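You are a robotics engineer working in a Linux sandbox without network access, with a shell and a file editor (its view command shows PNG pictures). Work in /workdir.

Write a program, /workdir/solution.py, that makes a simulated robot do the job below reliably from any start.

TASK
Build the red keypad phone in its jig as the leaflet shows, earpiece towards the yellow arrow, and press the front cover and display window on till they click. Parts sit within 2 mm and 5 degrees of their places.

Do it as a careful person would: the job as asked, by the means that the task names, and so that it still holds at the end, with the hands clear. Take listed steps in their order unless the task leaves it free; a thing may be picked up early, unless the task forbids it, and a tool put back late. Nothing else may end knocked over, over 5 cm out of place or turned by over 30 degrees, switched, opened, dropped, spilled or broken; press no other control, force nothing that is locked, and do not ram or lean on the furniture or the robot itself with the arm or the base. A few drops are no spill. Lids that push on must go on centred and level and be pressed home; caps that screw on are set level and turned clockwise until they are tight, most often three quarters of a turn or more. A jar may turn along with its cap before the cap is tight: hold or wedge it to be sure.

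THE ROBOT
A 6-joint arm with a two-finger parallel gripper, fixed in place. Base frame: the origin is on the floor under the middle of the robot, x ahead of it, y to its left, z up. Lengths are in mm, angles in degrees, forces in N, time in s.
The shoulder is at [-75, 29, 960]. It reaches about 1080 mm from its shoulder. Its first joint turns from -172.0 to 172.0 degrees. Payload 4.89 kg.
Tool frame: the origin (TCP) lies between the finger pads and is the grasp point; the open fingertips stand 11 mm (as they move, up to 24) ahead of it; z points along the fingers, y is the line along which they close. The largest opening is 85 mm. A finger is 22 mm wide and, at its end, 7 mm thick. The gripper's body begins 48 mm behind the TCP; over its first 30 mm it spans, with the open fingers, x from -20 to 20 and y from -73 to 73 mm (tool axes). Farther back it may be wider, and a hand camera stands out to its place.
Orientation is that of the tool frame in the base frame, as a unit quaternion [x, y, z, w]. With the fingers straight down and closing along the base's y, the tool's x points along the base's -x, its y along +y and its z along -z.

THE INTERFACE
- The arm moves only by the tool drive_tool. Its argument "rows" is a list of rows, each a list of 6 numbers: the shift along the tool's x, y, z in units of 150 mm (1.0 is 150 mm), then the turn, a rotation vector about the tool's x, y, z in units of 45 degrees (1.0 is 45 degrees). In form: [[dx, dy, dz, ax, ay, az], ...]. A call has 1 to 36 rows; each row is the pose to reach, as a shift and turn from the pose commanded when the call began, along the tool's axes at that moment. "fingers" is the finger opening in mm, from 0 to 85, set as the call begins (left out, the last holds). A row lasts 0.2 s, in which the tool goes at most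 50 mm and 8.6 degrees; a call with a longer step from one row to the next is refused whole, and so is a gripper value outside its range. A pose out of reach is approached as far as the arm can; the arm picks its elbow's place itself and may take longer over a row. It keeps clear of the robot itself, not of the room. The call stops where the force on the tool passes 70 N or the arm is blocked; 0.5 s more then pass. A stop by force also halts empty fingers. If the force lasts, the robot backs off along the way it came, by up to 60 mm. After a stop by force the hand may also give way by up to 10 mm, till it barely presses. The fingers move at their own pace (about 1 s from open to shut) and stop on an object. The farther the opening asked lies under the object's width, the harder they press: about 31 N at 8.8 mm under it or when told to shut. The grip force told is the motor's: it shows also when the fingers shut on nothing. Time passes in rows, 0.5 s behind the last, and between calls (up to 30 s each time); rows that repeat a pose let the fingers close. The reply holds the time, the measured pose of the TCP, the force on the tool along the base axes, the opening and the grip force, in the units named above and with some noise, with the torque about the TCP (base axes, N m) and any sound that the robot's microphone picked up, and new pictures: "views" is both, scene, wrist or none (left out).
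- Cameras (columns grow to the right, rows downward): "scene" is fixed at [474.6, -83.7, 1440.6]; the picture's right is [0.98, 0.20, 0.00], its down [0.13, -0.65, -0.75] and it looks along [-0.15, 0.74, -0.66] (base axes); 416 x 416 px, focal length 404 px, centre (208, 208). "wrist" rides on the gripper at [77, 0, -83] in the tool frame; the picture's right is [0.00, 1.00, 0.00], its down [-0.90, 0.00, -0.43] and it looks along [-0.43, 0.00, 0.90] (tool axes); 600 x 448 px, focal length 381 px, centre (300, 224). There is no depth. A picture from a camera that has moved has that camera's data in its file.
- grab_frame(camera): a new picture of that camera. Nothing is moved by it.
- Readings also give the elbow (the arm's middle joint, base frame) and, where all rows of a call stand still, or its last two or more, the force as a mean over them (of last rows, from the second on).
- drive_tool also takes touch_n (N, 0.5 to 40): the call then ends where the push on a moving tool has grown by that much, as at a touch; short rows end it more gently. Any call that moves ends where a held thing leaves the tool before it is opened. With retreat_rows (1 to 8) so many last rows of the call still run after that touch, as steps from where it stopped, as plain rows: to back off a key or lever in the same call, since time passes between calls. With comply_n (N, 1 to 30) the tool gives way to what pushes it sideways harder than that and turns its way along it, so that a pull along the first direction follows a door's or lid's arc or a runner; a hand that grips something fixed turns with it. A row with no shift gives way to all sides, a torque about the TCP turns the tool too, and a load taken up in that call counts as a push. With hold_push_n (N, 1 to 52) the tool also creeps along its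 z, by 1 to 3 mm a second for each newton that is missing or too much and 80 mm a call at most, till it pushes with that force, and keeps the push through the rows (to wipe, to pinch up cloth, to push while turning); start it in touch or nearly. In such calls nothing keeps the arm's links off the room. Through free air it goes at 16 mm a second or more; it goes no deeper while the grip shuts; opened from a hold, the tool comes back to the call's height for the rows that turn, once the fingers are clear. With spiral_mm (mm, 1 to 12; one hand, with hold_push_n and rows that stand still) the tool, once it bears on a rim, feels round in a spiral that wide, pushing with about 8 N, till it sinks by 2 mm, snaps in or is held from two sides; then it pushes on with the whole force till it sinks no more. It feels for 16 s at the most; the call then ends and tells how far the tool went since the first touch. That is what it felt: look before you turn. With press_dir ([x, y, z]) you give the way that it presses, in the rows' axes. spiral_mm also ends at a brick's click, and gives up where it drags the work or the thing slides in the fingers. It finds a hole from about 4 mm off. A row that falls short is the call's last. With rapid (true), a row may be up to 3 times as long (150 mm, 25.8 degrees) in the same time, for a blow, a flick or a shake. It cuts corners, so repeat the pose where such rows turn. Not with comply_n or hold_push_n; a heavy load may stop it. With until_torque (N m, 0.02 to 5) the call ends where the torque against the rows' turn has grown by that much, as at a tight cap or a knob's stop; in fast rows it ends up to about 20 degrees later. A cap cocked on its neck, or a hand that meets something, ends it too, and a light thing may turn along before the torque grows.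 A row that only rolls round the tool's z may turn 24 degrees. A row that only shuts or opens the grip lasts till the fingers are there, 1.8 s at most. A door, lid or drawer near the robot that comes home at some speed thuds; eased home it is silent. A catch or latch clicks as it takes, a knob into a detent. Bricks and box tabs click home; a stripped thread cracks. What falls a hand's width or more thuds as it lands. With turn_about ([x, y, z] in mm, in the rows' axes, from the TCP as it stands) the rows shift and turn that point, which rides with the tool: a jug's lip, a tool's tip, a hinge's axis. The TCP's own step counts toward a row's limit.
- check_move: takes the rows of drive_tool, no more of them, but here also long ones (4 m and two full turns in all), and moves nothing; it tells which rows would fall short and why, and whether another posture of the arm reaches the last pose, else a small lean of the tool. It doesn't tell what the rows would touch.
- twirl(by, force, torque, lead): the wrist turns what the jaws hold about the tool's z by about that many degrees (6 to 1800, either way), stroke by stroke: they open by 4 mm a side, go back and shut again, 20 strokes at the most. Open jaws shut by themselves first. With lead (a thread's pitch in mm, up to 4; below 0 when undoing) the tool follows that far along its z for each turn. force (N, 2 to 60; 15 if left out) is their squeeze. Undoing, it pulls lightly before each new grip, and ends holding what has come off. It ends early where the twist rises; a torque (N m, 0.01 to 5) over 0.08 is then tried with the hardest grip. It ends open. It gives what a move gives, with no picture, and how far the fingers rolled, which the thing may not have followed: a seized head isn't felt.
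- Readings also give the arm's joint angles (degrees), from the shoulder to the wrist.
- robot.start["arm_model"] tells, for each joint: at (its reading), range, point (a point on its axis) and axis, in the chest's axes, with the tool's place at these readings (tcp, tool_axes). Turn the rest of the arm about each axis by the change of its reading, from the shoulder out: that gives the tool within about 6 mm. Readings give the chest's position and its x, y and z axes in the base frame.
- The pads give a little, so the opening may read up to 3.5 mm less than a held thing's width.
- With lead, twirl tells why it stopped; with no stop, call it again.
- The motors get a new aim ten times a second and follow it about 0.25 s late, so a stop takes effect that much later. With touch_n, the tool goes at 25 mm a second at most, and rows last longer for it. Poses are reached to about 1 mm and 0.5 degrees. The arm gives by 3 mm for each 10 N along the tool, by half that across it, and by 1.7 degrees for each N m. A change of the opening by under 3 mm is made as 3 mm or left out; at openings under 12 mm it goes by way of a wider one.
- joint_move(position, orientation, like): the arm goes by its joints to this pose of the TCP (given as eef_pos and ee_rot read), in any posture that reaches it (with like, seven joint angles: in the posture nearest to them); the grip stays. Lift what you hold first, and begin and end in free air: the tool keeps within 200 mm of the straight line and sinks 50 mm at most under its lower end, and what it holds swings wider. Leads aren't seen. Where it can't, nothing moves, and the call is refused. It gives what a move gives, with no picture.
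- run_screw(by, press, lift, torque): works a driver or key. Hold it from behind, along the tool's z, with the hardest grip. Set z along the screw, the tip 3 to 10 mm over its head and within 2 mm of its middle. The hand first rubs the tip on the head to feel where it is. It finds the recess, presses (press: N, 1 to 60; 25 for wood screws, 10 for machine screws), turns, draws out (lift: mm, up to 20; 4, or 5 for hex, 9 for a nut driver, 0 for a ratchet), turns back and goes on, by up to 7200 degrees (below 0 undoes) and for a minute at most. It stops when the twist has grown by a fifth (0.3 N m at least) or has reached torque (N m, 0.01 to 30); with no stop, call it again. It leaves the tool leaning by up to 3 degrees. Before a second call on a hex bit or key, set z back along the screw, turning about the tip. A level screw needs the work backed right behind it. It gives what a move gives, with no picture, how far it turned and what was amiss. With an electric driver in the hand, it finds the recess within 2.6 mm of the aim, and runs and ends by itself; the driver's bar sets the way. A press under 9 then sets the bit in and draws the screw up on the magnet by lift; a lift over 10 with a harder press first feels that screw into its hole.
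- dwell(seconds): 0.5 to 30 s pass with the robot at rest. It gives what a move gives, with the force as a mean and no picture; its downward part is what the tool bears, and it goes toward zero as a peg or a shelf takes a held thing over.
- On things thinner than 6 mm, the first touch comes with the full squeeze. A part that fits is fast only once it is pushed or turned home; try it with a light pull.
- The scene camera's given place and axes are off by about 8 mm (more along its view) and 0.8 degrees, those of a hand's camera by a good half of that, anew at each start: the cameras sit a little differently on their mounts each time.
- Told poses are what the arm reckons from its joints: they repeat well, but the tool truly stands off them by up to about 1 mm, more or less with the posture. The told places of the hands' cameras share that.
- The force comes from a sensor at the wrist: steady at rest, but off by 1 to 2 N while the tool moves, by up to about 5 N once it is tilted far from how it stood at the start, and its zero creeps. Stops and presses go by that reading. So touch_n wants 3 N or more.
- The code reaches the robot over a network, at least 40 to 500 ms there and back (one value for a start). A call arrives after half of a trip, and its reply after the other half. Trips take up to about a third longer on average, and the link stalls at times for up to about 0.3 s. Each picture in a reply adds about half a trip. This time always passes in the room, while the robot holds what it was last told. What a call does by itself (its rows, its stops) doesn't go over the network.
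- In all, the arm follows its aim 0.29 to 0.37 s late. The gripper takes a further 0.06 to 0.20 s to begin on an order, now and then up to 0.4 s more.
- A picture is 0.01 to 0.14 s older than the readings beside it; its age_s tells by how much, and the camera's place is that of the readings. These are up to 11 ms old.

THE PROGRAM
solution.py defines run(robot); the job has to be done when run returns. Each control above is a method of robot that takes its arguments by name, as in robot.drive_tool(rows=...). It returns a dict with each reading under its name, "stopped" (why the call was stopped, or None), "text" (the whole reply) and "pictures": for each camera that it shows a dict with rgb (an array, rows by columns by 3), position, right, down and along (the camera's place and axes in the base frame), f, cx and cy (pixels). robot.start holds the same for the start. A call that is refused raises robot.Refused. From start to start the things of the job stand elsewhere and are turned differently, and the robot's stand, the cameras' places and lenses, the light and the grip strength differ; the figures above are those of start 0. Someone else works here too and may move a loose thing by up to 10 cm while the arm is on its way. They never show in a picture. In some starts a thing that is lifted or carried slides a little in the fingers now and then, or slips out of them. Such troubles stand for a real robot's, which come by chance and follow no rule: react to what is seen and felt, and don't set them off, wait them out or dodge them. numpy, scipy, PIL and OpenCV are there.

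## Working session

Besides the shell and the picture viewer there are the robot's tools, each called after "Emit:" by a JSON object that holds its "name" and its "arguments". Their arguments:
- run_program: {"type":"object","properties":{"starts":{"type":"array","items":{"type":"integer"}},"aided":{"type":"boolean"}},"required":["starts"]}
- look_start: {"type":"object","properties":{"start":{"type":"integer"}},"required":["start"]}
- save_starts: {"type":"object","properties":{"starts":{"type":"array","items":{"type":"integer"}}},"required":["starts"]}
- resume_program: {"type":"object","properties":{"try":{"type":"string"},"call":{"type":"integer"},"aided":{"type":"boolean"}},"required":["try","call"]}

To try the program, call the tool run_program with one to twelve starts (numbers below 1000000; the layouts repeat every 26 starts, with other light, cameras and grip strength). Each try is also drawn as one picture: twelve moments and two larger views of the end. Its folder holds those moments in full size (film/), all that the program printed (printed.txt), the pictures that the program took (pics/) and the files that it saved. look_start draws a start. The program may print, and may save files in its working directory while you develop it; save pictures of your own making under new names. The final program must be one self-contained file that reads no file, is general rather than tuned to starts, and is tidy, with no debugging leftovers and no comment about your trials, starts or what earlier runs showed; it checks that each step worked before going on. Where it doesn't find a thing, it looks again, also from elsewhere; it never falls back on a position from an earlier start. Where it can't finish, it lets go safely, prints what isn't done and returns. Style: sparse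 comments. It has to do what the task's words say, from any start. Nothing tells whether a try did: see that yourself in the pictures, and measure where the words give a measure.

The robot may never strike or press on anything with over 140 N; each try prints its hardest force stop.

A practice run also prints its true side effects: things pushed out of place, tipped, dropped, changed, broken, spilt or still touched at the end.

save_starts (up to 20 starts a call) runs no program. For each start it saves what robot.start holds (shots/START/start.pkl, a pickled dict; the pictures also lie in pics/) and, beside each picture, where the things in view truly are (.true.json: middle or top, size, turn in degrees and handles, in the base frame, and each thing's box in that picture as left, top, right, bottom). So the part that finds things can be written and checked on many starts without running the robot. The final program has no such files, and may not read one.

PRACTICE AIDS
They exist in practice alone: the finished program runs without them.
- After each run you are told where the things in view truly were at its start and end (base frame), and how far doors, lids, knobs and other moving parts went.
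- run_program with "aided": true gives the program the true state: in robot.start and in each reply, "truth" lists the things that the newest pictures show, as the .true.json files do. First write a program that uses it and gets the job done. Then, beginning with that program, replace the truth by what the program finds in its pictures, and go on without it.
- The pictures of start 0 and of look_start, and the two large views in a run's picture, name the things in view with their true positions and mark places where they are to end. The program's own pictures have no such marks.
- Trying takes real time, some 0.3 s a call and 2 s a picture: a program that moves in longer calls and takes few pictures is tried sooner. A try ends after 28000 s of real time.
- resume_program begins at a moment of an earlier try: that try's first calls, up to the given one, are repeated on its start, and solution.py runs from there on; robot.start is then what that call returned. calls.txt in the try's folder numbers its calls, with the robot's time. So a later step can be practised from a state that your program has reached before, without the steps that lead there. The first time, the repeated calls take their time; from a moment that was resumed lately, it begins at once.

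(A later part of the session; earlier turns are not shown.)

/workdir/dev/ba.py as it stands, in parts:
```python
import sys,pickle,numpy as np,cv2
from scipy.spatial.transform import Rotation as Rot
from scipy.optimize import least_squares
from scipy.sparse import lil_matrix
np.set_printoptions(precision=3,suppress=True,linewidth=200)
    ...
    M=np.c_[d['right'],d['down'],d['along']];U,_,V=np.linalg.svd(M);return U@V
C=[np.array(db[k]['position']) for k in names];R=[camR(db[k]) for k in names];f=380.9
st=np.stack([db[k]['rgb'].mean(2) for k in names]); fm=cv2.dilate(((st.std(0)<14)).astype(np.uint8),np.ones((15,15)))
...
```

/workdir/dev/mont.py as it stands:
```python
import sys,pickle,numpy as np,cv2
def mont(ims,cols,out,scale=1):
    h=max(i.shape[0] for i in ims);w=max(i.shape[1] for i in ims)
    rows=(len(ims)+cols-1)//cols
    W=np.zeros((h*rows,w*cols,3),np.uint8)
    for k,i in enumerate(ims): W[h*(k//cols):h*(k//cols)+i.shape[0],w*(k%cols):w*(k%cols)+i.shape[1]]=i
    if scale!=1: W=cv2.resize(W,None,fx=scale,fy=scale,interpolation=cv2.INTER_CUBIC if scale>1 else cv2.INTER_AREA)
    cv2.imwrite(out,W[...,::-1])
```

View /workdir/pics/a.png

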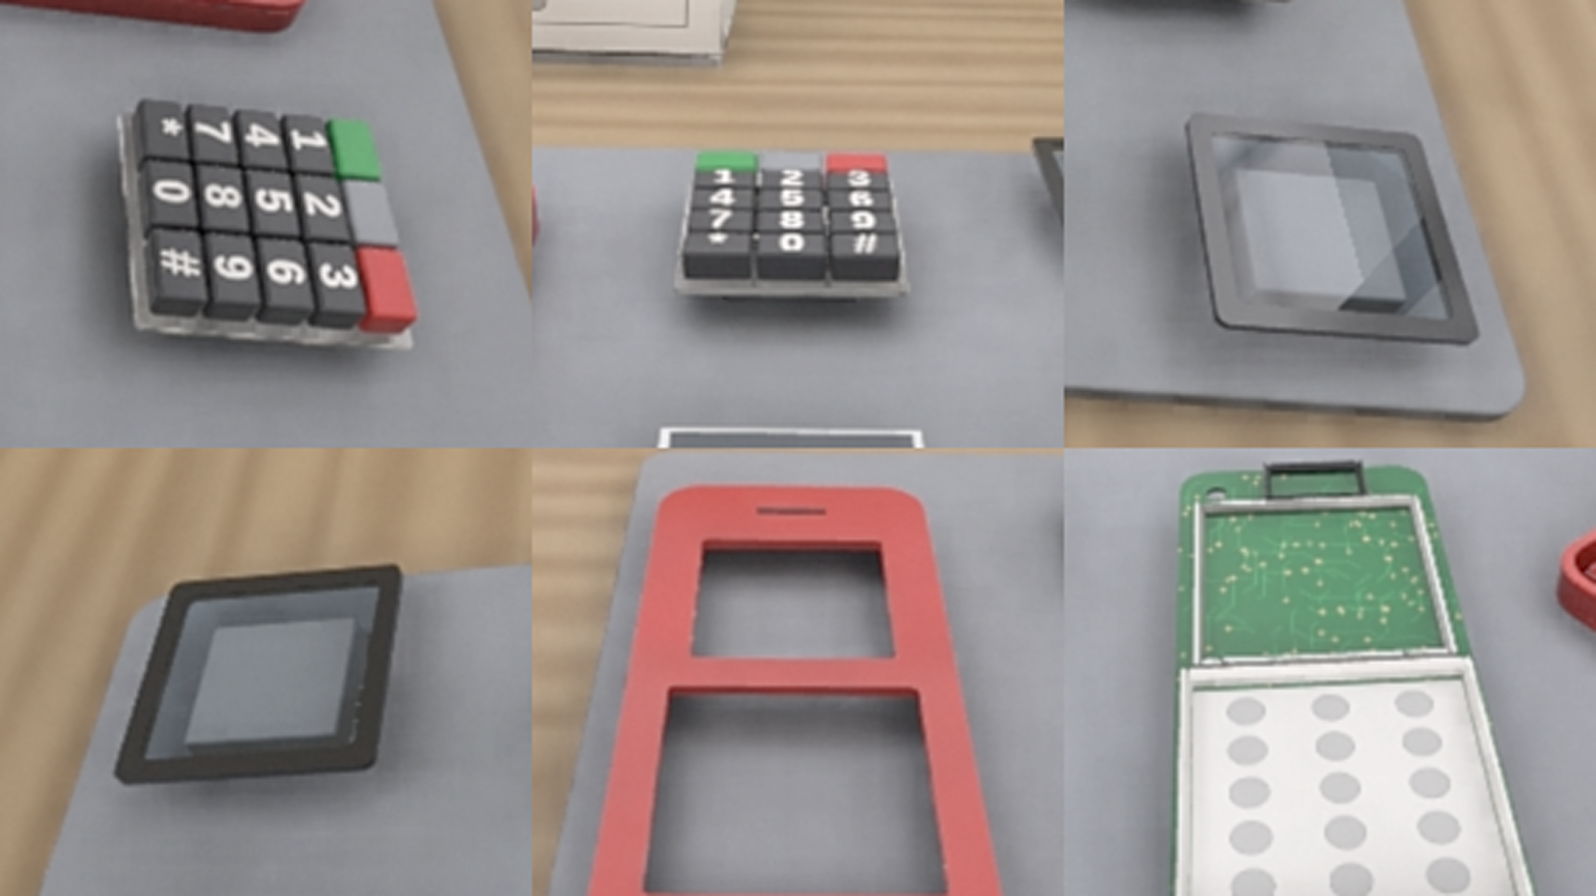

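```bash
cd /workdir
cat > dev/p1_models.py <<'E'
"""Builds the keypad phone in its jig, guided by the wrist camera."""
from collections import namedtuple

import cv2
import numpy as np
from scipy.spatial.transform import Rotation

# ---------------------------------------------------------------- geometry


def frame(x=0.0, y=0.0, z=0.0, yaw=0.0):
    return rigid((x, y, z), (0, 0, yaw))


def rigid(shift=(0, 0, 0), turn=(0, 0, 0)):
    pose = np.eye(4)
    pose[:3, :3] = Rotation.from_rotvec(turn, degrees=True).as_matrix()
    pose[:3, 3] = shift
    return pose


def inverse(pose):
    out = np.eye(4)
    out[:3, :3] = pose[:3, :3].T
    out[:3, 3] = -pose[:3, :3].T @ pose[:3, 3]
    return out


def place(pose, points):
    return np.asarray(points, float) @ pose[:3, :3].T + pose[:3, 3]


def shifted(pose, shift):
    return rigid(shift) @ pose


def twist(pose):
    """Shift (mm) and rotation vector (degrees) of a pose."""
    return np.r_[pose[:3, 3], Rotation.from_matrix(pose[:3, :3]).as_rotvec(degrees=True)]


def yaw_of(pose):
    return np.degrees(np.arctan2(pose[1, 0], pose[0, 0]))


def tilt_of(pose):
    return np.degrees(np.arccos(np.clip(pose[2, 2], -1, 1)))


def wrap(angle):
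    return (angle + 180.0) % 360.0 - 180.0


def norm(vector):
    return float(np.linalg.norm(vector))


def rect(width, length, x=0.0, y=0.0, radius=0.0):
    points = []
    for k, (sx, sy) in enumerate(((1, 1), (-1, 1), (-1, -1), (1, -1))):
        for a in np.radians(90 * k + np.linspace(0, 90, 6 if radius else 1)):
            points.append((x + sx * (width / 2 - radius) + radius * np.cos(a),
                           y + sy * (length / 2 - radius) + radius * np.sin(a)))
    return np.array(points)


def disc(radius, x=0.0, y=0.0, sides=24):
    a = np.linspace(0, 2 * np.pi, sides, endpoint=False)
    return np.c_[x + radius * np.cos(a), y + radius * np.sin(a)]


# ------------------------------------------------------------------ models

COLOURS = dict(red=(170, 50, 48), green=(48, 120, 66), orange=(205, 105, 36), blue=(48, 88, 165),
               yellow=(215, 165, 45), olive=(130, 95, 22), white=(215, 213, 212),
               silver=(165, 162, 158), dark=(48, 48, 50))


class Model:
    """A thing as edges, convex blocks and coloured patches; origin mid-bottom, y to the earpiece."""

    def __init__(self, name, size, period=360):
        self.name, self.size, self.period = name, np.array(size, float), period
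        self.ends, self.steps, self.upper, self.blocks, self.patches = [], [], [], [], []

    def edge(self, outline, z, step=(0, 0, 0), upper=True, closed=True):
        """step is the change of colour from the right of the edge to its left, where it is known."""
        corners = np.c_[outline, np.full(len(outline), z)]
        for a, b in list(zip(corners, np.roll(corners, -1, 0)))[:None if closed else -1]:
            cuts = np.linspace(a, b, int(np.ceil(norm(b - a) / (2.5 + self.size.max() / 40))) + 1)
            for piece in zip(cuts, cuts[1:]):
                self.ends.append(piece)
                self.steps.append(np.array(step) / max(norm(step), 1e-9))
                self.upper.append(upper)

    def block(self, outline, low, high):
        side = np.roll(outline, -1, 0) - outline
        out = np.c_[side[:, 1], -side[:, 0]] / np.linalg.norm(side, axis=1, keepdims=True)
        normals = np.r_[np.c_[out, np.zeros(len(out))], [[0, 0, 1], [0, 0, -1]]]
        self.blocks.append((normals, np.r_[(out * outline).sum(1), high, -low], outline))

    def patch(self, outline, z, colour, on=None):
        self.patches.append((outline, z, colour))
        if on:
            self.edge(outline, z, np.subtract(COLOURS[colour], COLOURS[on]))

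    def body(self, outline, low, high, colour):
        self.block(outline, low, high)
        self.patch(outline, high, colour)
        self.edge(outline, high)
        self.edge(outline, low, upper=False)

    def fence(self, width, length, x, y, low, high, thick):
        for s in (-1, 1):
            self.block(rect(thick, length, x + s * (width - thick) / 2, y), low, high)
            self.block(rect(width, thick, x, y + s * (length - thick) / 2), low, high)

    def finish(self):
        self.ends, self.steps, self.upper = map(np.array, (self.ends, self.steps, self.upper))
        scale = 4
        half = np.ceil(self.size[:2] / 2 + 2)
        index = np.full((2 * scale * half[::-1]).astype(int), 255, np.uint8)
        for k, (outline, _, colour) in enumerate(self.patches):
            cv2.fillPoly(index, [np.round((outline + half) * scale).astype(np.int32)], k if colour else 255)
        spots, self.tints = [], []
        for tint in COLOURS:
            mask = np.isin(index, [k for k, p in enumerate(self.patches) if p[2] == tint])
            rows, cols = np.nonzero(cv2.erode(mask.astype(np.uint8), np.ones((5, 5))))
            count = min(len(rows), int(np.clip(len(rows) ** 0.5 / 5, 4, 30)))
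            for i in np.random.default_rng(0).choice(len(rows), count, replace=False):
                spots.append((cols[i] / scale - half[0], rows[i] / scale - half[1],
                              self.patches[index[rows[i], cols[i]]][1]))
                self.tints.append(tint)
        self.spots = np.array(spots)
        return self


def jig_model():
    m = Model('jig', (99, 169, 4))
    m.block(rect(99, 169), -12, 0)
    m.patch(rect(99, 169, radius=6), 0, 'white')
    m.edge(rect(99, 169, radius=6), 0)
    darker = np.subtract(COLOURS['dark'], COLOURS['white'])
    for sx in (-1, 1):
        for sy in (-1, 1):
            for w, l, x, y in ((8, 30, 31.5, 56.5), (15.3, 8, 19.85, 67.5)):
                m.block(rect(w, l, sx * x, sy * y), 0, 2)
                m.patch(rect(w, l, sx * x, sy * y), 2, 'dark')
            m.block(rect(5.7, 30, sx * 32.65, sy * 56.5), 0, 4)
            m.block(rect(17.6, 5.7, sx * 21, sy * 68.65), 0, 4)
            for z, line in ((0, ((35.5, 71.5), (12.2, 71.5), (12.2, 63.5), (27.5, 63.5), (27.5, 41.5),
                                 (35.5, 41.5), (35.5, 71.5))),
                            (4, ((29.8, 41.5), (35.5, 41.5), (35.5, 71.5), (12.2, 71.5), (12.2, 65.8)))):
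                m.edge((np.array(line) * (sx, sy))[::sx * sy], z, darker, closed=False)
    m.patch(np.array([(-11, 72.5), (11, 72.5), (0, 82.5)]), 1.5, 'yellow')
    return m.finish()


def shell_model():
    m = Model('back shell', (54, 126, 8))
    m.patch(rect(54, 126, radius=9), 4, 'red')
    m.edge(rect(54, 126, radius=9), 8)
    m.edge(rect(54, 126, radius=9), 0, upper=False)
    m.edge(rect(49.7, 121.7, radius=6.85), 8, (-1, -0.3, -0.3))
    m.block(rect(53.9, 125.9, radius=9), 0, 2)
    m.fence(54, 126, 0, 0, 0, 8, 2.15)
    for w, l, x, y in ((36, 52, 0, -14), (26, 11, 5, -51), (9, 16, 14, 29)):
        m.fence(w + 3.7, l + 3.7, x, y, 2, 4.5, 1.5)
        m.edge(rect(w + 3.7, l + 3.7, x, y), 4.5)
    m.edge(disc(11.85, -9, 29), 4.5)
    m.block(disc(11.85, -9, 29, 12), 2, 4.4)
    for r, x, y in ((2, 18, 50), (2, 22.2, -34), (3, -17, 52), (3, -17, -52)):
        m.block(disc(r, x, y, 8), 2, 8)
        m.edge(disc(r, x, y, 10), 8, (1, 0.3, 0.3))
    for y in (-52, 52):
        m.block(disc(1.4, -17, y, 6), 8, 13)
    return m.finish()


def battery_model():
    m = Model('battery', (36, 52, 5.4))
    m.body(rect(36, 52), 0, 5.4, 'white')
    m.patch(rect(34.8, 4.7, 0, 23.3), 5.4, 'dark')
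    m.edge(np.array([(-17, 20.95), (3, 20.95)]), 5.4, (-1, -1, -1), closed=False)
    for x in (5, 9, 13):
        m.patch(rect(2.4, 4, x, 23.4), 5.4, None)
    return m.finish()


def aerial_model():
    m = Model('aerial block', (26, 11, 5.4), 180)
    m.body(rect(26, 11), 0, 5.4, 'orange')
    for x in range(-10, 11, 4):
        m.patch(rect(1.7, 8, x), 5.4, 'olive', 'orange')
    return m.finish()


def speaker_model():
    m = Model('loudspeaker', (20, 20, 5.4), 0)
    m.block(disc(10), 0, 5.4)
    m.edge(disc(10), 0, upper=False)
    m.patch(disc(9.3), 5.4, 'silver', 'dark')
    m.patch(disc(7.6), 5.4, 'dark', 'silver')
    return m.finish()


def motor_model():
    m = Model('shaker motor', (9, 16, 5.4), 180)
    m.body(rect(8.9, 16), 0, 5.4, 'blue')
    m.patch(rect(4.8, 10), 5.4, 'silver', 'blue')
    return m.finish()


def board_model():
    m = Model('circuit board', (48, 119, 4))
    m.body(rect(48, 119, radius=6), 0, 1.5, 'green')
    m.patch(rect(45.7, 47.7, 0, -23.5), 2.5, 'white')
    for w, l, x, y, tint in ((42, 44, 0, -23.5, 'white'), (38, 40, 0, 23.5, 'silver'), (15.6, 8, 2.1, 52.4, 'dark')):
        m.fence(w + 3.7, l + 3.7, x, y, 1.5, 4, 1.5)
        m.edge(rect(w + 3.7, l + 3.7, x, y), 4, np.subtract(COLOURS[tint], COLOURS['green']))
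    m.patch(rect(19.3, 11.7, 2.1, 52.4), 4, None)
    for row in range(5):
        for x in (-13, 0, 13):
            m.edge(disc(3.05, x, -39.4 + 8.05 * row, 8), 1.6, (-1, -1, -1))
    return m.finish()


def display_model():
    m = Model('display', (38, 40, 4))
    m.body(rect(38, 40), 0, 4, 'silver')
    m.patch(rect(34.9, 33.1, 0, 2), 4, 'dark', 'silver')
    m.patch(rect(24, 3.9, 0, -17.65), 4, 'orange', 'silver')
    return m.finish()


def earpiece_model():
    m = Model('earpiece', (15.6, 8, 3.9), 180)
    m.body(rect(15.6, 8), 0, 3.9, 'silver')
    m.patch(rect(12, 4), 3.9, 'dark', 'silver')
    return m.finish()


def keys_model():
    m = Model('key mat', (42, 44, 7.7))
    m.block(rect(42, 44), 0, 2.4)
    m.edge(rect(42, 44), 2.4)
    m.edge(rect(42, 44), 0, upper=False)
    m.block(rect(38.6, 41), 2.4, 7.7)
    for row in range(5):
        for x, top in ((-13.2, 'green'), (0, None), (13.2, 'red')):
            key = rect(12.2, 7.4, x, -16.7 + 8.35 * row)
            m.patch(key, 7.7, top if row == 4 else 'dark')
            m.edge(key, 7.7)
            if row < 4:
                m.patch(rect(5, 7, x, -16.7 + 8.35 * row), 7.7, None)
    return m.finish()


def cover_model():
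    m = Model('front cover', (54, 126, 8.7))
    m.patch(rect(54, 126, radius=9), 8.7, 'red')
    m.edge(rect(54, 126, radius=9), 8.7)
    m.edge(rect(54, 126, radius=9), 0, upper=False)
    m.fence(54, 126, 0, 0, 0, 8.7, 2.15)
    for w, l, x, y in ((54, 21.2, 0, 52.4), (54, 7.5, 0, 1.4), (54, 18.4, 0, -53.8),
                       (6.9, 126, 23.55, 0), (6.9, 126, -23.55, 0)):
        m.block(rect(w, l, x, y), 7.1, 8.7)
    for opening in (rect(34.4, 36.6, 0, 23.5), rect(40.2, 42.2, 0, -23.5)):
        m.patch(opening, 8.7, None)
        m.edge(opening, 8.7)
        m.edge(opening, 7.1, upper=False)
    m.patch(rect(14, 2, 0, 52.4), 8.7, None)
    m.edge(rect(14, 2, 0, 52.4), 8.7, (-1, 0, 0))
    m.patch(rect(32, 8, 0, -53), 8.7, None)
    return m.finish()


def window_model():
    m = Model('display window', (40, 42, 3), 180)
    m.fence(40, 42, 0, 0, 1.8, 3, 3.5)
    m.patch(rect(40, 42, radius=1.5), 3, 'dark')
    m.patch(rect(33, 35), 3, None)
    m.edge(rect(40, 42, radius=1.5), 3)
    m.edge(rect(40, 42, radius=1.5), 1.8, upper=False)
    m.edge(rect(33, 35), 3)
    return m.finish()


def finger_reach(opening):
    """How far the fingertips stand ahead of the TCP; they swing on 57 mm links."""
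    return np.sqrt(57.15 ** 2 - (opening / 2 - 5) ** 2) - 32.75


def finger_model(opening):
    m = Model('fingers', (22, 85, 60))
    tip = finger_reach(opening)
    for s in (-1, 1):
        m.block(rect(22.6, 7.6, 0, s * (opening / 2 + 3.5)), tip - 38, tip)
        m.block(rect(18, 13, 0, s * (opening / 2 + 9)), tip - 40, tip - 9)
        m.block(rect(30, 26, 0, s * (opening / 2 + 13)), tip - 70, tip - 33)
        m.block(rect(40, 60, 0, s * (opening / 2 + 42)), tip - 90, tip - 45)
    return m


E
cat > dev/p2_vision.py <<'E'
# ------------------------------------------------------------------ vision

Fit = namedtuple('Fit', 'pose support colour seen')
LYING = (30, 30, 6, 1.5, 1.5, 30)
FREE = (30, 30, 30, 30, 30, 30)


class View:
    """A picture with its camera's pose; told is that pose before the mount's correction."""

    def __init__(self, picture, mount=np.eye(4), opening=None):
        axes = np.c_[picture['right'], picture['down'], picture['along']]
        self.told = rigid(picture['position'], Rotation.from_matrix(axes).as_rotvec(degrees=True))
        self.camera = self.told @ mount
        self.tool = self.told @ inverse(CAMERA_ON_TOOL)
        self.fingers = [] if opening is None else [(finger_model(opening), self.tool)]
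        self.rgb = picture['rgb'].astype(np.float32)
        self.f, self.centre = picture['f'], np.array([picture['cx'], picture['cy']]) - 0.5

    def project(self, points):
        local = place(inverse(self.camera), points)
        return self.f * local[..., :2] / np.maximum(local[..., 2:], 1.0) + self.centre

    def ground(self, pixels, z):
        rays = np.c_[(np.asarray(pixels) - self.centre) / self.f, np.ones(len(pixels))] @ self.camera[:3, :3].T
        return self.camera[:3, 3] + rays * (z - self.camera[2, 3]) / np.minimum(rays[:, 2:], -0.2)

    def sample(self, pixels, image=None, how=cv2.INTER_CUBIC):
        grid = pixels.reshape(-1, pixels.shape[-2], 2).astype(np.float32)
        out = cv2.remap(self.rgb if image is None else image, grid, None, how, borderMode=cv2.BORDER_REPLICATE)
        return out.reshape(*pixels.shape[:-1], -1)

    def inside(self, pixels, margin=3):
        return ((pixels > margin) & (pixels < np.array(self.rgb.shape[1::-1]) - 1 - margin)).all(-1)

    def visible(self, points, things):
        free = self.inside(self.project(points))
        for model, pose in things + self.fingers:
            start = place(inverse(pose), points)
            ray = place(inverse(pose), self.camera[:3, 3]) - start
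            for normals, limits, _ in model.blocks:
                rate = ray @ normals.T
                rate[np.abs(rate) < 1e-9] = 1e-9
                cross = (limits - 0.04 - start @ normals.T) / rate
                enter = np.where(rate < 0, cross, 0).max(1).clip(0)
                free &= enter >= np.where(rate > 0, cross, 1).min(1)
        return free


def likeness(rgb, tint):
    """How well colours match a named one, from 0 to 1, forgiving of brightness."""
    def features(c):
        log = np.log(np.maximum(c, 0) + 10.0)
        return log[..., 0] - log[..., 1], log[..., 2] - log[..., 1], np.log(np.maximum(c, 0).mean(-1) + 25.0)
    a, b, light = features(rgb)
    a0, b0, light0 = features(np.array(COLOURS[tint], np.float32))
    spread = 0.17 + 0.22 * np.hypot(a0, b0)
    return np.exp(-0.5 * (((a - a0) ** 2 + (b - b0) ** 2) / spread ** 2 + ((light - light0) / 0.42) ** 2))


def edge_field(rgb, blur):
    """Edge strength from 0 to 1 as a vector at twice the angle of the edge's normal."""
    image = cv2.GaussianBlur(np.sqrt(np.maximum(rgb, 0) + 8.0), (0, 0), blur)
    gx, gy = cv2.Sobel(image, -1, 1, 0, scale=0.125), cv2.Sobel(image, -1, 0, 1, scale=0.125)
    field = np.dstack([(gx * gx - gy * gy).sum(2), 2 * (gx * gy).sum(2)])
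    return field / (np.linalg.norm(field, axis=2, keepdims=True) + (0.22 / blur) ** 2)


def search(model, view, z, count=3, around=None, radius=np.inf):
    """Best level poses of a model that lies with its bottom at height z, as (score, pose)."""
    top = z + model.ends[model.upper, 0, 2].mean()
    height = view.camera[2, 3] - top
    step = max(model.size.max() / 80, 0.5, 0.8 * height / view.f)
    rows, cols = view.rgb.shape[:2]
    corners = view.ground([(0, 0), (cols, 0), (0, rows), (cols, rows)], top)[:, :2]
    reach = norm(model.size[:2]) / 2
    middle = view.ground([view.centre], top)[0, :2] if around is None else np.asarray(around)[:2]
    radius = min(radius, 0.85 * height)
    low, high = np.maximum(corners.min(0), middle - radius), np.minimum(corners.max(0), middle + radius)
    if (high - low < 2 * step).any():
        return []
    pad = int(reach / step) + 2
    xs, ys = (np.arange(-pad, int((b - a) / step) + pad) * step + a for a, b in zip(low, high))
    ground = np.dstack([*np.meshgrid(xs, ys), np.full((len(ys), len(xs)), top)])
    pixels = view.project(ground)
    source = cv2.GaussianBlur(view.rgb, (0, 0), max(0.3, 0.4 * step * view.f / height))
    flat = view.sample(pixels, source, cv2.INTER_LINEAR)
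    coarse = ground[::4, ::4]
    seen = view.visible(coarse.reshape(-1, 3), []).reshape(coarse.shape[:2]).astype(np.uint8)
    seen = cv2.erode(np.kron(seen, np.ones((4, 4), np.uint8))[:len(ys), :len(xs)], np.ones((5, 5))) > 0
    field = edge_field(flat, 0.8)
    edges = [np.where(seen, cv2.dilate(field @ np.float32([np.cos(a), np.sin(a)]), np.ones((2, 2))), np.float32(0.3))
             for a in np.arange(12) * np.pi / 6]
    tints = {t: np.where(seen, likeness(flat, t), 0.3).astype(np.float32) for t in set(model.tints)}
    ends = model.ends[model.upper][:, :, :2]
    length = np.linalg.norm(ends[:, 1] - ends[:, 0], axis=1)
    ends = ends[np.searchsorted(np.cumsum(length), (np.arange(70) + 0.5) / 70 * length.sum())]
    bearing = np.degrees(np.arctan2(*(ends[:, 1] - ends[:, 0]).T[::-1])) + 90
    turns = np.arange(0, model.period or 1, np.degrees(1.8 * step / reach))
    shape = (len(ys) - 2 * pad, len(xs) - 2 * pad)
    best, best_turn = np.zeros(shape, np.float32), np.zeros(shape, np.float32)

    def mean_at(maps, points, turn):
        total = np.zeros(shape, np.float32)
        for image, (i, j) in zip(maps, np.round(points @ frame(yaw=turn)[:2, :2].T / step).astype(int) + pad):
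            total += image[j:j + shape[0], i:i + shape[1]]
        return total / len(points)

    for turn in turns:
        score = mean_at([edges[k] for k in np.round((bearing + turn) / 15).astype(int) % 12], ends.mean(1), turn)
        score *= mean_at([tints[t] for t in model.tints], model.spots[:, :2], turn)
        best_turn[score > best] = turn
        best = np.maximum(best, score)
    found = []
    for _ in range(count):
        j, i = np.unravel_index(best.argmax(), shape)
        found.append((float(best[j, i]), frame(xs[i + pad], ys[j + pad], z, best_turn[j, i])))
        cv2.circle(best, (int(i), int(j)), int(model.size[:2].min() / 2 / step), 0, -1)
    return found


def clear_edges(model, pose, view, others):
    """Which edge pieces a view shows, and a weight that is low where another edge runs close by."""
    ends = place(pose, model.ends)
    things = [(model, pose)] + others
    shown = np.flatnonzero(view.visible(ends[:, 0] * 0.85 + ends[:, 1] * 0.15, things)
                           & view.visible(ends[:, 0] * 0.15 + ends[:, 1] * 0.85, things))
    pixels = view.project(ends[shown])
    run = pixels[:, 1] - pixels[:, 0]
    length = np.linalg.norm(run, axis=1) + 1e-9
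    run /= length[:, None]
    gap = pixels.mean(1)[None] - pixels.mean(1)[:, None]
    along = np.abs((gap * run[:, None]).sum(2))
    across = np.abs(gap[..., 0] * run[:, None, 1] - gap[..., 1] * run[:, None, 0])
    close = (np.abs(run @ run.T) > 0.95) & (along < 0.55 * length[:, None]) & (across > 0.4) & (across < 2.5)
    return shown, np.sqrt(np.minimum(length, 10) / 10) * np.where(close.any(1), 0.35, 1.0)


def measure(model, pose, view, shown, reach):
    """For each edge piece: middle, gradient of its image offset, offset to the best edge, its contrast."""
    ends = place(pose, model.ends[shown])
    pixels = view.project(ends)
    run = pixels[:, 1] - pixels[:, 0]
    normal = np.c_[run[:, 1], -run[:, 0]] / (np.linalg.norm(run, axis=1, keepdims=True) + 1e-9)
    offsets = np.arange(-reach - 1.5, reach + 1.6, 0.5)
    along = pixels[:, :1] + np.linspace(0.12, 0.88, 5)[:, None] * run[:, None]
    profile = view.sample(along[:, :, None] + offsets[:, None] * normal[:, None, None]).mean(1)
    slope = (profile[:, 3:-1] - profile[:, 1:-3]) * 0.5 + (profile[:, 4:] - profile[:, :-4]) * 0.25
    steps = model.steps[shown]
    contrast = np.where(steps.any(1)[:, None], (slope * steps[:, None]).sum(2), np.linalg.norm(slope, axis=2))
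    left, mid, right = contrast[:, :-2], contrast[:, 1:-1], contrast[:, 2:]
    offsets = offsets[3:-3]
    merit = np.where((mid > left) & (mid >= right) & (mid > 3), np.sqrt(mid.clip(0)), 0)
    pick = np.arange(len(shown)), (merit * np.exp(-(offsets / reach) ** 2)).argmax(1)
    left, mid, right = left[pick], mid[pick], right[pick]
    offset = offsets[pick[1]] + (0.25 * (right - left) / np.maximum(2 * mid - left - right, 1e-6)).clip(-0.3, 0.3)
    points = ends.mean(1)
    local = place(inverse(view.camera), points)
    gradient = np.c_[normal, -(normal * local[:, :2]).sum(1) / local[:, 2]] * view.f / local[:, 2:]
    return points, gradient @ view.camera[:3, :3].T, offset, np.where(merit[pick] > 0, mid, 0)


def jacobian(points, gradient, pose):
    return np.c_[gradient @ pose[:3, :3], np.radians(np.cross(points - pose[:3, 3], gradient)) @ pose[:3, :3]]


def robust_solve(rows, offsets, weights, prior, pull, reach):
    """Weighted least squares that drops outliers; prior is the stiffness that pulls towards pull."""
    step = np.zeros(rows.shape[1])
    for scale in np.geomspace(reach, max(0.35, reach / 5), 5):
        w = weights / (1 + ((offsets - rows @ step) / scale) ** 2) ** 2
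        step = np.linalg.solve(rows.T * w @ rows + np.diag(prior), rows.T * w @ offsets + prior * pull)
    return step


def trust(weight, contrast):
    return weight ** 2 * contrast / (contrast + 15) / 0.5 ** 2


def fit(model, pose, views, slack, others=(), reaches=(5, 3, 2, 1.5, 1.5), anchor=None):
    """Lays a model's edges on those in the views; slack (mm, degrees) ties it to the anchor pose."""
    anchor = pose if anchor is None else anchor
    prior = 1 / np.array(slack, float) ** 2
    for k, reach in enumerate(reaches):
        if k % 2 == 0:
            shown = [(view, *clear_edges(model, pose, view, list(others))) for view in views]
            shown = [entry for entry in shown if len(entry[1]) > 3]
            if not shown:
                return Fit(pose, 0.0, 0.0, 0.0)
        points, gradient, offset, contrast = map(
            np.concatenate, zip(*[measure(model, pose, view, pieces, reach) for view, pieces, _ in shown]))
        weight = np.concatenate([entry[2] for entry in shown])
        rows = jacobian(points, gradient, pose)
        step = robust_solve(rows, offset, trust(weight, contrast), prior, twist(inverse(pose) @ anchor), reach)
        pose = pose @ rigid(step[:3], step[3:])
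    agrees = (contrast > 5) * np.exp(-((offset - rows @ step) / 0.9) ** 2)
    seen = sum(model.upper[entry[1]].sum() for entry in shown) / model.upper.sum() / len(views)
    return Fit(pose, float(np.average(agrees, weights=weight ** 2)), colour_match(model, pose, views, others), seen)


def colour_match(model, pose, views, others=()):
    spots, tints, scores = place(pose, model.spots), np.array(model.tints), []
    for view in views:
        shown = view.visible(spots, list(others))
        colours = view.sample(view.project(spots)[None])[0]
        for tint in set(tints[shown]):
            scores.extend(likeness(colours[shown & (tints == tint)], tint))
    return float(np.mean(scores)) if scores else 0.0


def calibrate(model, pose, views):
    """The wrist camera's offset from its told place, and the pose of a level model seen from many sides."""
    mount = np.eye(4)
    nudges = np.zeros((len(views), 6))
    prior = 1 / np.r_[50, 50, 50, 0.15, 0.15, 50, 8, 8, 8, 1, 1, 1, np.tile((0.12,) * 3 + (0.02,) * 3, len(views))] ** 2
    seen = [fit(model, pose @ np.eye(4), [view], FREE).pose if own is None else own for view, own in views]
    views = [view for view, _ in views]
    for _ in range(8):
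        rows, offsets, weights = [], [], []
        for k, (view, own) in enumerate(zip(views, seen)):
            pass
    return mount, pose


E
python3 - <<'E'
import re
s=open('/workdir/dev/p2_vision.py').read()
s=s[:s.index('def calibrate')]+'''def calibrate(model, sightings):
    """The wrist camera's offset from its told place and the pose of a level model, from (view, pose) pairs."""
    mount, pose = np.eye(4), frame(*sightings[0][1][:3, 3], yaw_of(sightings[0][1]))
    measured = []
    for view, seen in sightings:
        shown, weight = clear_edges(model, seen, view, [])
        points, gradient, _, contrast = measure(model, seen, view, shown, 1.5)
        rows = jacobian(points, gradient, seen)
        to_camera = inverse(view.camera) @ seen
        wobble = adjoint(inverse(to_camera))
        spread = np.linalg.inv(rows.T * trust(weight, contrast) @ rows + 1e-4 * np.eye(6))
        spread += wobble @ np.diag((0.12 ** 2,) * 3 + (0.02 ** 2,) * 3) @ wobble.T
        measured.append((view.told, to_camera, np.linalg.cholesky(np.linalg.inv(spread)).T))

    def unpack(x):
        return mount @ rigid(x[:3], x[3:6]), pose @ rigid(x[6:9], x[9:])

    def residuals(x):
        offset, where = unpack(x)
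        return np.concatenate([scale @ twist(inverse(told @ offset @ to_camera) @ where)
                               for told, to_camera, scale in measured] + [x[:3] / 6, x[3:6], x[9:11] / 0.1])

    solution = least_squares(residuals, np.zeros(12), loss='soft_l1', f_scale=2.0)
    return *unpack(solution.x), float(np.sqrt(np.mean(solution.fun ** 2)))


'''
s=s.replace("Fit = namedtuple","CAMERA_ON_TOOL = rigid((76.9, 0, -83.1), (0, -25.47, 0)) @ frame(yaw=90)\nFit = namedtuple")
open('/workdir/dev/p2_vision.py','w').write(s)
s=open('/workdir/dev/p1_models.py').read()
s=s.replace("from scipy.spatial","from scipy.optimize import least_squares\nfrom scipy.spatial")
s=s.replace("def yaw_of(pose):",'''def adjoint(pose):
    """Carries a small twist from a pose's own axes to its parent's."""
    axes = pose[:3, :3]
    return np.block([[axes, np.radians(np.cross(pose[:3, 3], axes.T).T)], [np.zeros((3, 3)), axes]])


def yaw_of(pose):''')
open('/workdir/dev/p1_models.py','w').write(s)
E
cat > dev/lib.py <<'E'
import sys,pickle,time,glob,json,os
exec(''.join(open(f).read() for f in sorted(glob.glob('/workdir/dev/p[12]_*.py'))))
np.set_printoptions(precision=2,suppress=True,linewidth=200)
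sys.path.insert(0,'/workdir/dev')
from mont import mont
M={k:globals()[k+'_model']() for k in 'jig shell battery aerial speaker motor board display earpiece keys cover window'.split()}
TN=dict(shell='red back shell',battery='small white battery',speaker='round loudspeaker',aerial='orange aerial block',motor='blue shaker motor',board='long green circuit board',display='small display',earpiece='silver earpiece',keys='rubber key mat',cover='red front cover',window='display window')
def draw(view,things,S=3,box=None,size=None):
    im=cv2.resize(view.rgb.clip(0,255).astype(np.uint8),None,fx=S,fy=S,interpolation=cv2.INTER_CUBIC);allp=[]
    for k,(m,p) in enumerate(things):
        sh,w=clear_edges(m,p,view,[t for j,t in enumerate(things) if j!=k])
        px=(view.project(place(p,m.ends))+.5)*S-.5
        if k==0: allp=px.reshape(-1,2)
        for a,b in px[sh]: cv2.line(im,tuple(((a*.75+b*.25)*16).astype(int)),tuple(((a*.25+b*.75)*16).astype(int)),(0,255,255) if k==0 else (255,255,0),1,cv2.LINE_AA,4)
    if box:
        c=(allp.min(0)+allp.max(0))/2;h=int((allp.max(0)-allp.min(0)).max()/2+box*S)
        im=cv2.getRectSubPix(im,(2*h,2*h),(float(round(c[0])),float(round(c[1]))))
        if size: im=cv2.resize(im,(size,size),interpolation=cv2.INTER_AREA if 2*h>size else cv2.INTER_CUBIC)
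    return im
def ps(p): return '[%7.2f %7.2f %7.2f | %5.2f %5.2f %7.2f]'%(*p[:3,3],np.degrees(np.arcsin(p[2,1])),-np.degrees(np.arcsin(p[2,0])),yaw_of(p))
def fs(f): return ps(f.pose)+' s%.2f c%.2f v%.2f'%f[1:]
E
cat > dev/t1.py <<'E'
from lib import *
db=pickle.load(open('dev/db0.pkl','rb'))
sights=[]
for i in range(13):
    v=View(db['jig%d'%i],opening=85);t=time.time()
    s,p=search(M['jig'],v,752,1)[0];t1=time.time()
    f=fit(M['jig'],p,[v],FREE,reaches=(8,6,4,3,2,1.5,1.5));print(i,'%.2f'%s,fs(f),'%.2f %.2f'%(t1-t,time.time()-t1));sights.append((v,f.pose))
for sel in (range(13),(0,4,8,5,9,10,11),(0,5,9,1),(12,0,4,8,5,9)):
    m,p,r=calibrate(M['jig'],[sights[i] for i in sel]);print(twist(m),ps(p),r)
m,p,r=calibrate(M['jig'],sights);pickle.dump((m,p),open('dev/cal0.pkl','wb'))
ims=[]
for k,pre,z in [('shell','shell',744.3),('board','pcb',751.3),('cover','cover',744.3),('keys','mat',751.3),('display','mat',751.3),('speaker','right',751.3),('motor','right',751.3),('window','right',751.3),('battery','left',751.3),('aerial','left',751.3),('earpiece','left',751.3)]:
    vs=[View(db[pre+str(i)],m,85) for i in range(4 if pre=='left' else 6)]
    t=time.time();c=search(M[k],vs[1],z,2);t=time.time()-t
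    f=fit(M[k],c[0][1],vs,FREE);print(k,'%.2f %.2f %.1fs'%(c[0][0],c[1][0],t),fs(f))
    for v in vs[:4]: print('       ',fs(fit(M[k],f.pose,[v],(30,30,30,1.5,1.5,30))))
    ims.append(draw(vs[1],[(M[k],f.pose)],4,8,440))
ims.append(draw(View(db['jig1'],m,85),[(M['jig'],p)],2,4,440))
mont(ims,4,'pics/a.png')
E
python3 dev/t1.py
```

```text
0 0.69 [ 469.92  665.82  747.57 |  0.07  0.57  -45.51] s0.93 c0.87 v0.83 0.20 0.03
1 0.75 [ 470.49  665.99  749.27 |  0.31  0.74  -45.34] s0.83 c0.86 v0.83 0.15 0.03
2 0.63 [ 469.51  663.04  748.09 |  0.17  0.33  -45.50] s0.93 c0.86 v0.70 0.16 0.02
3 0.68 [ 470.74  662.89  750.12 |  0.15  0.39  -45.38] s0.75 c0.87 v0.73 0.14 0.02
4 0.57 [ 467.68  660.95  747.74 | -0.15 -0.09  -45.48] s0.93 c0.88 v0.75 0.20 0.02
5 0.68 [ 467.96  660.30  749.38 |  0.21 -0.30  -45.33] s0.71 c0.90 v0.75 0.15 0.02
6 0.59 [ 467.77  668.10  747.37 | -0.17  0.68  -45.52] s0.93 c0.92 v0.75 0.16 0.03
7 0.62 [ 467.67  668.72  749.70 |  0.06  0.40  134.65] s0.83 c0.79 v0.75 0.14 0.03
8 0.67 [ 465.26  667.96  747.40 | -0.47  0.55  -45.51] s0.92 c0.89 v0.78 0.20 0.03
9 0.69 [ 464.35  668.86  749.29 | -0.68  0.19  -45.25] s0.80 c0.87 v0.81 0.15 0.03
10 0.78 [ 470.61  665.60  748.81 |  0.28  0.33  -45.36] s0.81 c0.91 v0.83 0.18 0.03
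11 0.71 [ 469.28  666.61  748.11 | -0.14  0.07  -45.45] s0.87 c0.87 v0.78 0.18 0.03
12 0.77 [ 470.05  666.60  748.57 |  0.23  0.36  -45.44] s0.93 c0.87 v0.82 0.40 0.03
[ 2.64 -2.57 -3.05  0.26 -0.33 -0.31] [ 466.26  664.64  750.67 | -0.13 -0.02  -45.18] 517.4877567487291
[ 2.38 -2.59 -3.01  0.27 -0.27 -0.43] [ 466.20  664.66  750.61 | -0.16  0.01  -45.06] 0.9497928173968204
[ 3.15 -2.68 -2.52  0.3  -0.49 -0.05] [ 466.14  664.40  750.01 | -0.10  0.01  -45.47] 0.9113499720203669
[ 2.49 -2.54 -3.11  0.27 -0.29 -0.32] [ 466.24  664.61  750.67 | -0.17  0.02  -45.16] 0.872485591817803
shell 0.63 0.33 0.1s [ 309.66  628.45  744.01 |  0.28 -0.47  173.52] s0.51 c0.73 v0.98
        [ 309.54  629.01  743.18 |  0.27 -0.30  173.53] s0.64 c0.69 v0.97
        [ 310.37  629.29  742.79 |  0.22  0.44  173.43] s0.62 c0.68 v0.98
        [ 309.75  628.98  743.42 | -0.03 -0.42  173.53] s0.61 c0.76 v0.97
        [ 311.48  628.02  740.99 | -0.17  1.82  173.60] s0.72 c0.79 v0.98
board 0.56 0.40 0.2s [ 240.93  703.16  751.19 | -0.29  0.13  -42.66] s0.75 c0.77 v0.99
        [ 240.83  703.43  750.60 | -0.20 -0.11  -42.65] s0.89 c0.76 v1.00
        [ 241.16  703.41  750.77 | -0.19 -0.06  -42.67] s0.87 c0.70 v0.99
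        [ 241.00  703.09  750.72 | -0.37  0.01  -42.63] s0.90 c0.79 v1.00
        [ 241.14  702.62  750.53 | -0.26 -0.10  -42.71] s0.89 c0.81 v0.97
cover 0.66 0.24 0.1s [ 533.31  531.61  744.19 | -0.40 -0.18  -47.06] s0.74 c0.84 v1.00
        [ 533.37  531.77  743.50 |  0.01 -0.12  -47.08] s0.93 c0.87 v1.00
        [ 533.39  531.87  743.76 | -0.13  0.04  -47.05] s0.91 c0.72 v1.00
        [ 533.55  531.68  743.61 | -0.10 -0.30  -47.02] s0.93 c0.85 v1.00
        [ 533.76  531.13  743.74 | -0.19  0.07  -47.16] s0.88 c0.95 v1.00
keys 0.48 0.21 1.0s [ 618.29  503.00  750.95 | -2.59  0.15  -47.16] s0.62 c0.84 v0.94
        [ 618.66  503.34  749.78 | -1.41  0.06  -47.10] s0.76 c0.88 v0.95
        [ 619.05  503.35  750.51 | -1.70  0.23  -46.89] s0.67 c0.74 v0.95
        [ 618.83  503.24  749.91 | -1.84  0.31  -46.98] s0.72 c0.85 v0.95
        [ 620.52  502.40  748.24 | -0.94 -0.39  -47.56] s0.79 c0.97 v0.91
display 0.63 0.38 1.3s [ 558.18  446.98  751.59 | -0.37  0.54  -47.26] s0.76 c0.74 v1.00
        [ 557.96  446.97  750.26 | -0.92  0.74  -47.29] s0.92 c0.71 v1.00
        [ 558.54  447.10  750.63 | -0.52  0.18  -47.00] s0.84 c0.65 v1.00
        [ 558.17  446.85  750.57 | -0.89  0.92  -47.34] s0.90 c0.76 v1.00
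        [ 558.48  445.91  750.16 | -0.17  0.00  -47.14] s0.94 c0.77 v1.00
speaker 0.91 0.42 0.1s [ 633.69  424.34  751.48 | -0.45  0.30   -0.00] s0.84 c0.93 v1.00
        [ 633.80  424.42  751.13 | -0.23  0.02    0.00] s0.96 c0.88 v1.00
        [ 633.88  424.81  750.72 | -0.33  0.28   -0.00] s0.98 c0.85 v1.00
        [ 633.92  424.35  750.95 | -0.44  0.26   -0.00] s0.98 c0.99 v1.00
        [ 634.04  424.09  750.93 | -0.70  0.15    0.00] s0.92 c0.94 v1.00
motor 0.72 0.36 0.2s [ 597.54  390.41  751.35 | -0.63  1.52  132.68] s0.74 c0.86 v1.00
        [ 597.34  390.35  749.61 | -0.62  1.52  133.26] s0.91 c0.92 v1.00
        [ 597.62  390.87  749.56 | -0.70  1.55  133.61] s0.89 c0.82 v1.00
        [ 597.23  390.11  748.94 | -0.55  1.49  132.07] s0.91 c0.88 v1.00
        [ 598.69  387.73  747.57 | -0.46  1.79  133.19] s0.87 c0.87 v1.00
window 0.58 0.40 0.5s [ 679.61  460.08  750.69 | -7.68 -0.58  133.40] s0.52 c0.66 v1.00
        [ 679.67  460.05  750.87 | -8.23 -1.13  134.00] s0.56 c0.62 v1.00
        [ 679.66  460.39  750.38 | -7.50 -0.64  133.99] s0.71 c0.73 v1.00
        [ 678.77  459.78  753.33 | -8.95 -0.84  133.82] s0.65 c0.63 v1.00
        [ 675.27  461.07  755.26 | -7.52 -1.33  133.70] s0.52 c0.67 v1.00
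battery 0.79 0.58 0.5s [ 214.07  781.71  750.63 | -0.63 -0.31  -42.63] s0.89 c0.89 v0.96
        [ 214.14  781.81  750.52 | -0.90 -0.31  -42.68] s0.93 c0.87 v1.00
        [ 214.38  781.91  750.60 | -0.18 -0.18  -42.61] s0.96 c0.86 v1.00
        [ 214.18  782.24  750.02 | -0.18  0.10  -42.63] s0.98 c0.90 v0.83
        [ 213.97  782.31  749.81 | -0.45  0.18  -42.61] s0.94 c0.91 v1.00
aerial 0.26 0.17 0.2s [ 163.40  726.76  750.91 |  0.11  0.06  137.13] s0.65 c0.60 v1.00
        [ 163.43  726.80  750.16 |  0.21 -0.04  137.10] s0.93 c0.85 v1.00
        [ 163.25  729.02  748.62 | -0.29  0.10  137.30] s0.70 c0.20 v1.00
        [ 163.19  728.12  748.26 | -0.10 -0.45  137.36] s0.59 c0.57 v1.00
        [ 163.11  726.96  750.34 |  0.25 -0.31  137.31] s0.93 c0.78 v1.00
earpiece 0.76 0.43 0.2s [ 140.14  701.19  751.40 | -3.50  0.39  137.13] s0.73 c0.85 v1.00
        [ 139.67  700.85  747.84 | -3.45  0.39  137.41] s0.90 c0.89 v1.00
        [ 141.17  702.07  746.99 | -3.49  0.44  137.30] s0.82 c0.82 v1.00
        [ 139.48  701.73  749.68 | -3.50  0.00  137.24] s0.90 c0.83 v1.00
        [ 140.09  701.07  751.34 | -3.57  0.25  137.78] s0.83 c0.79 v1.00
```

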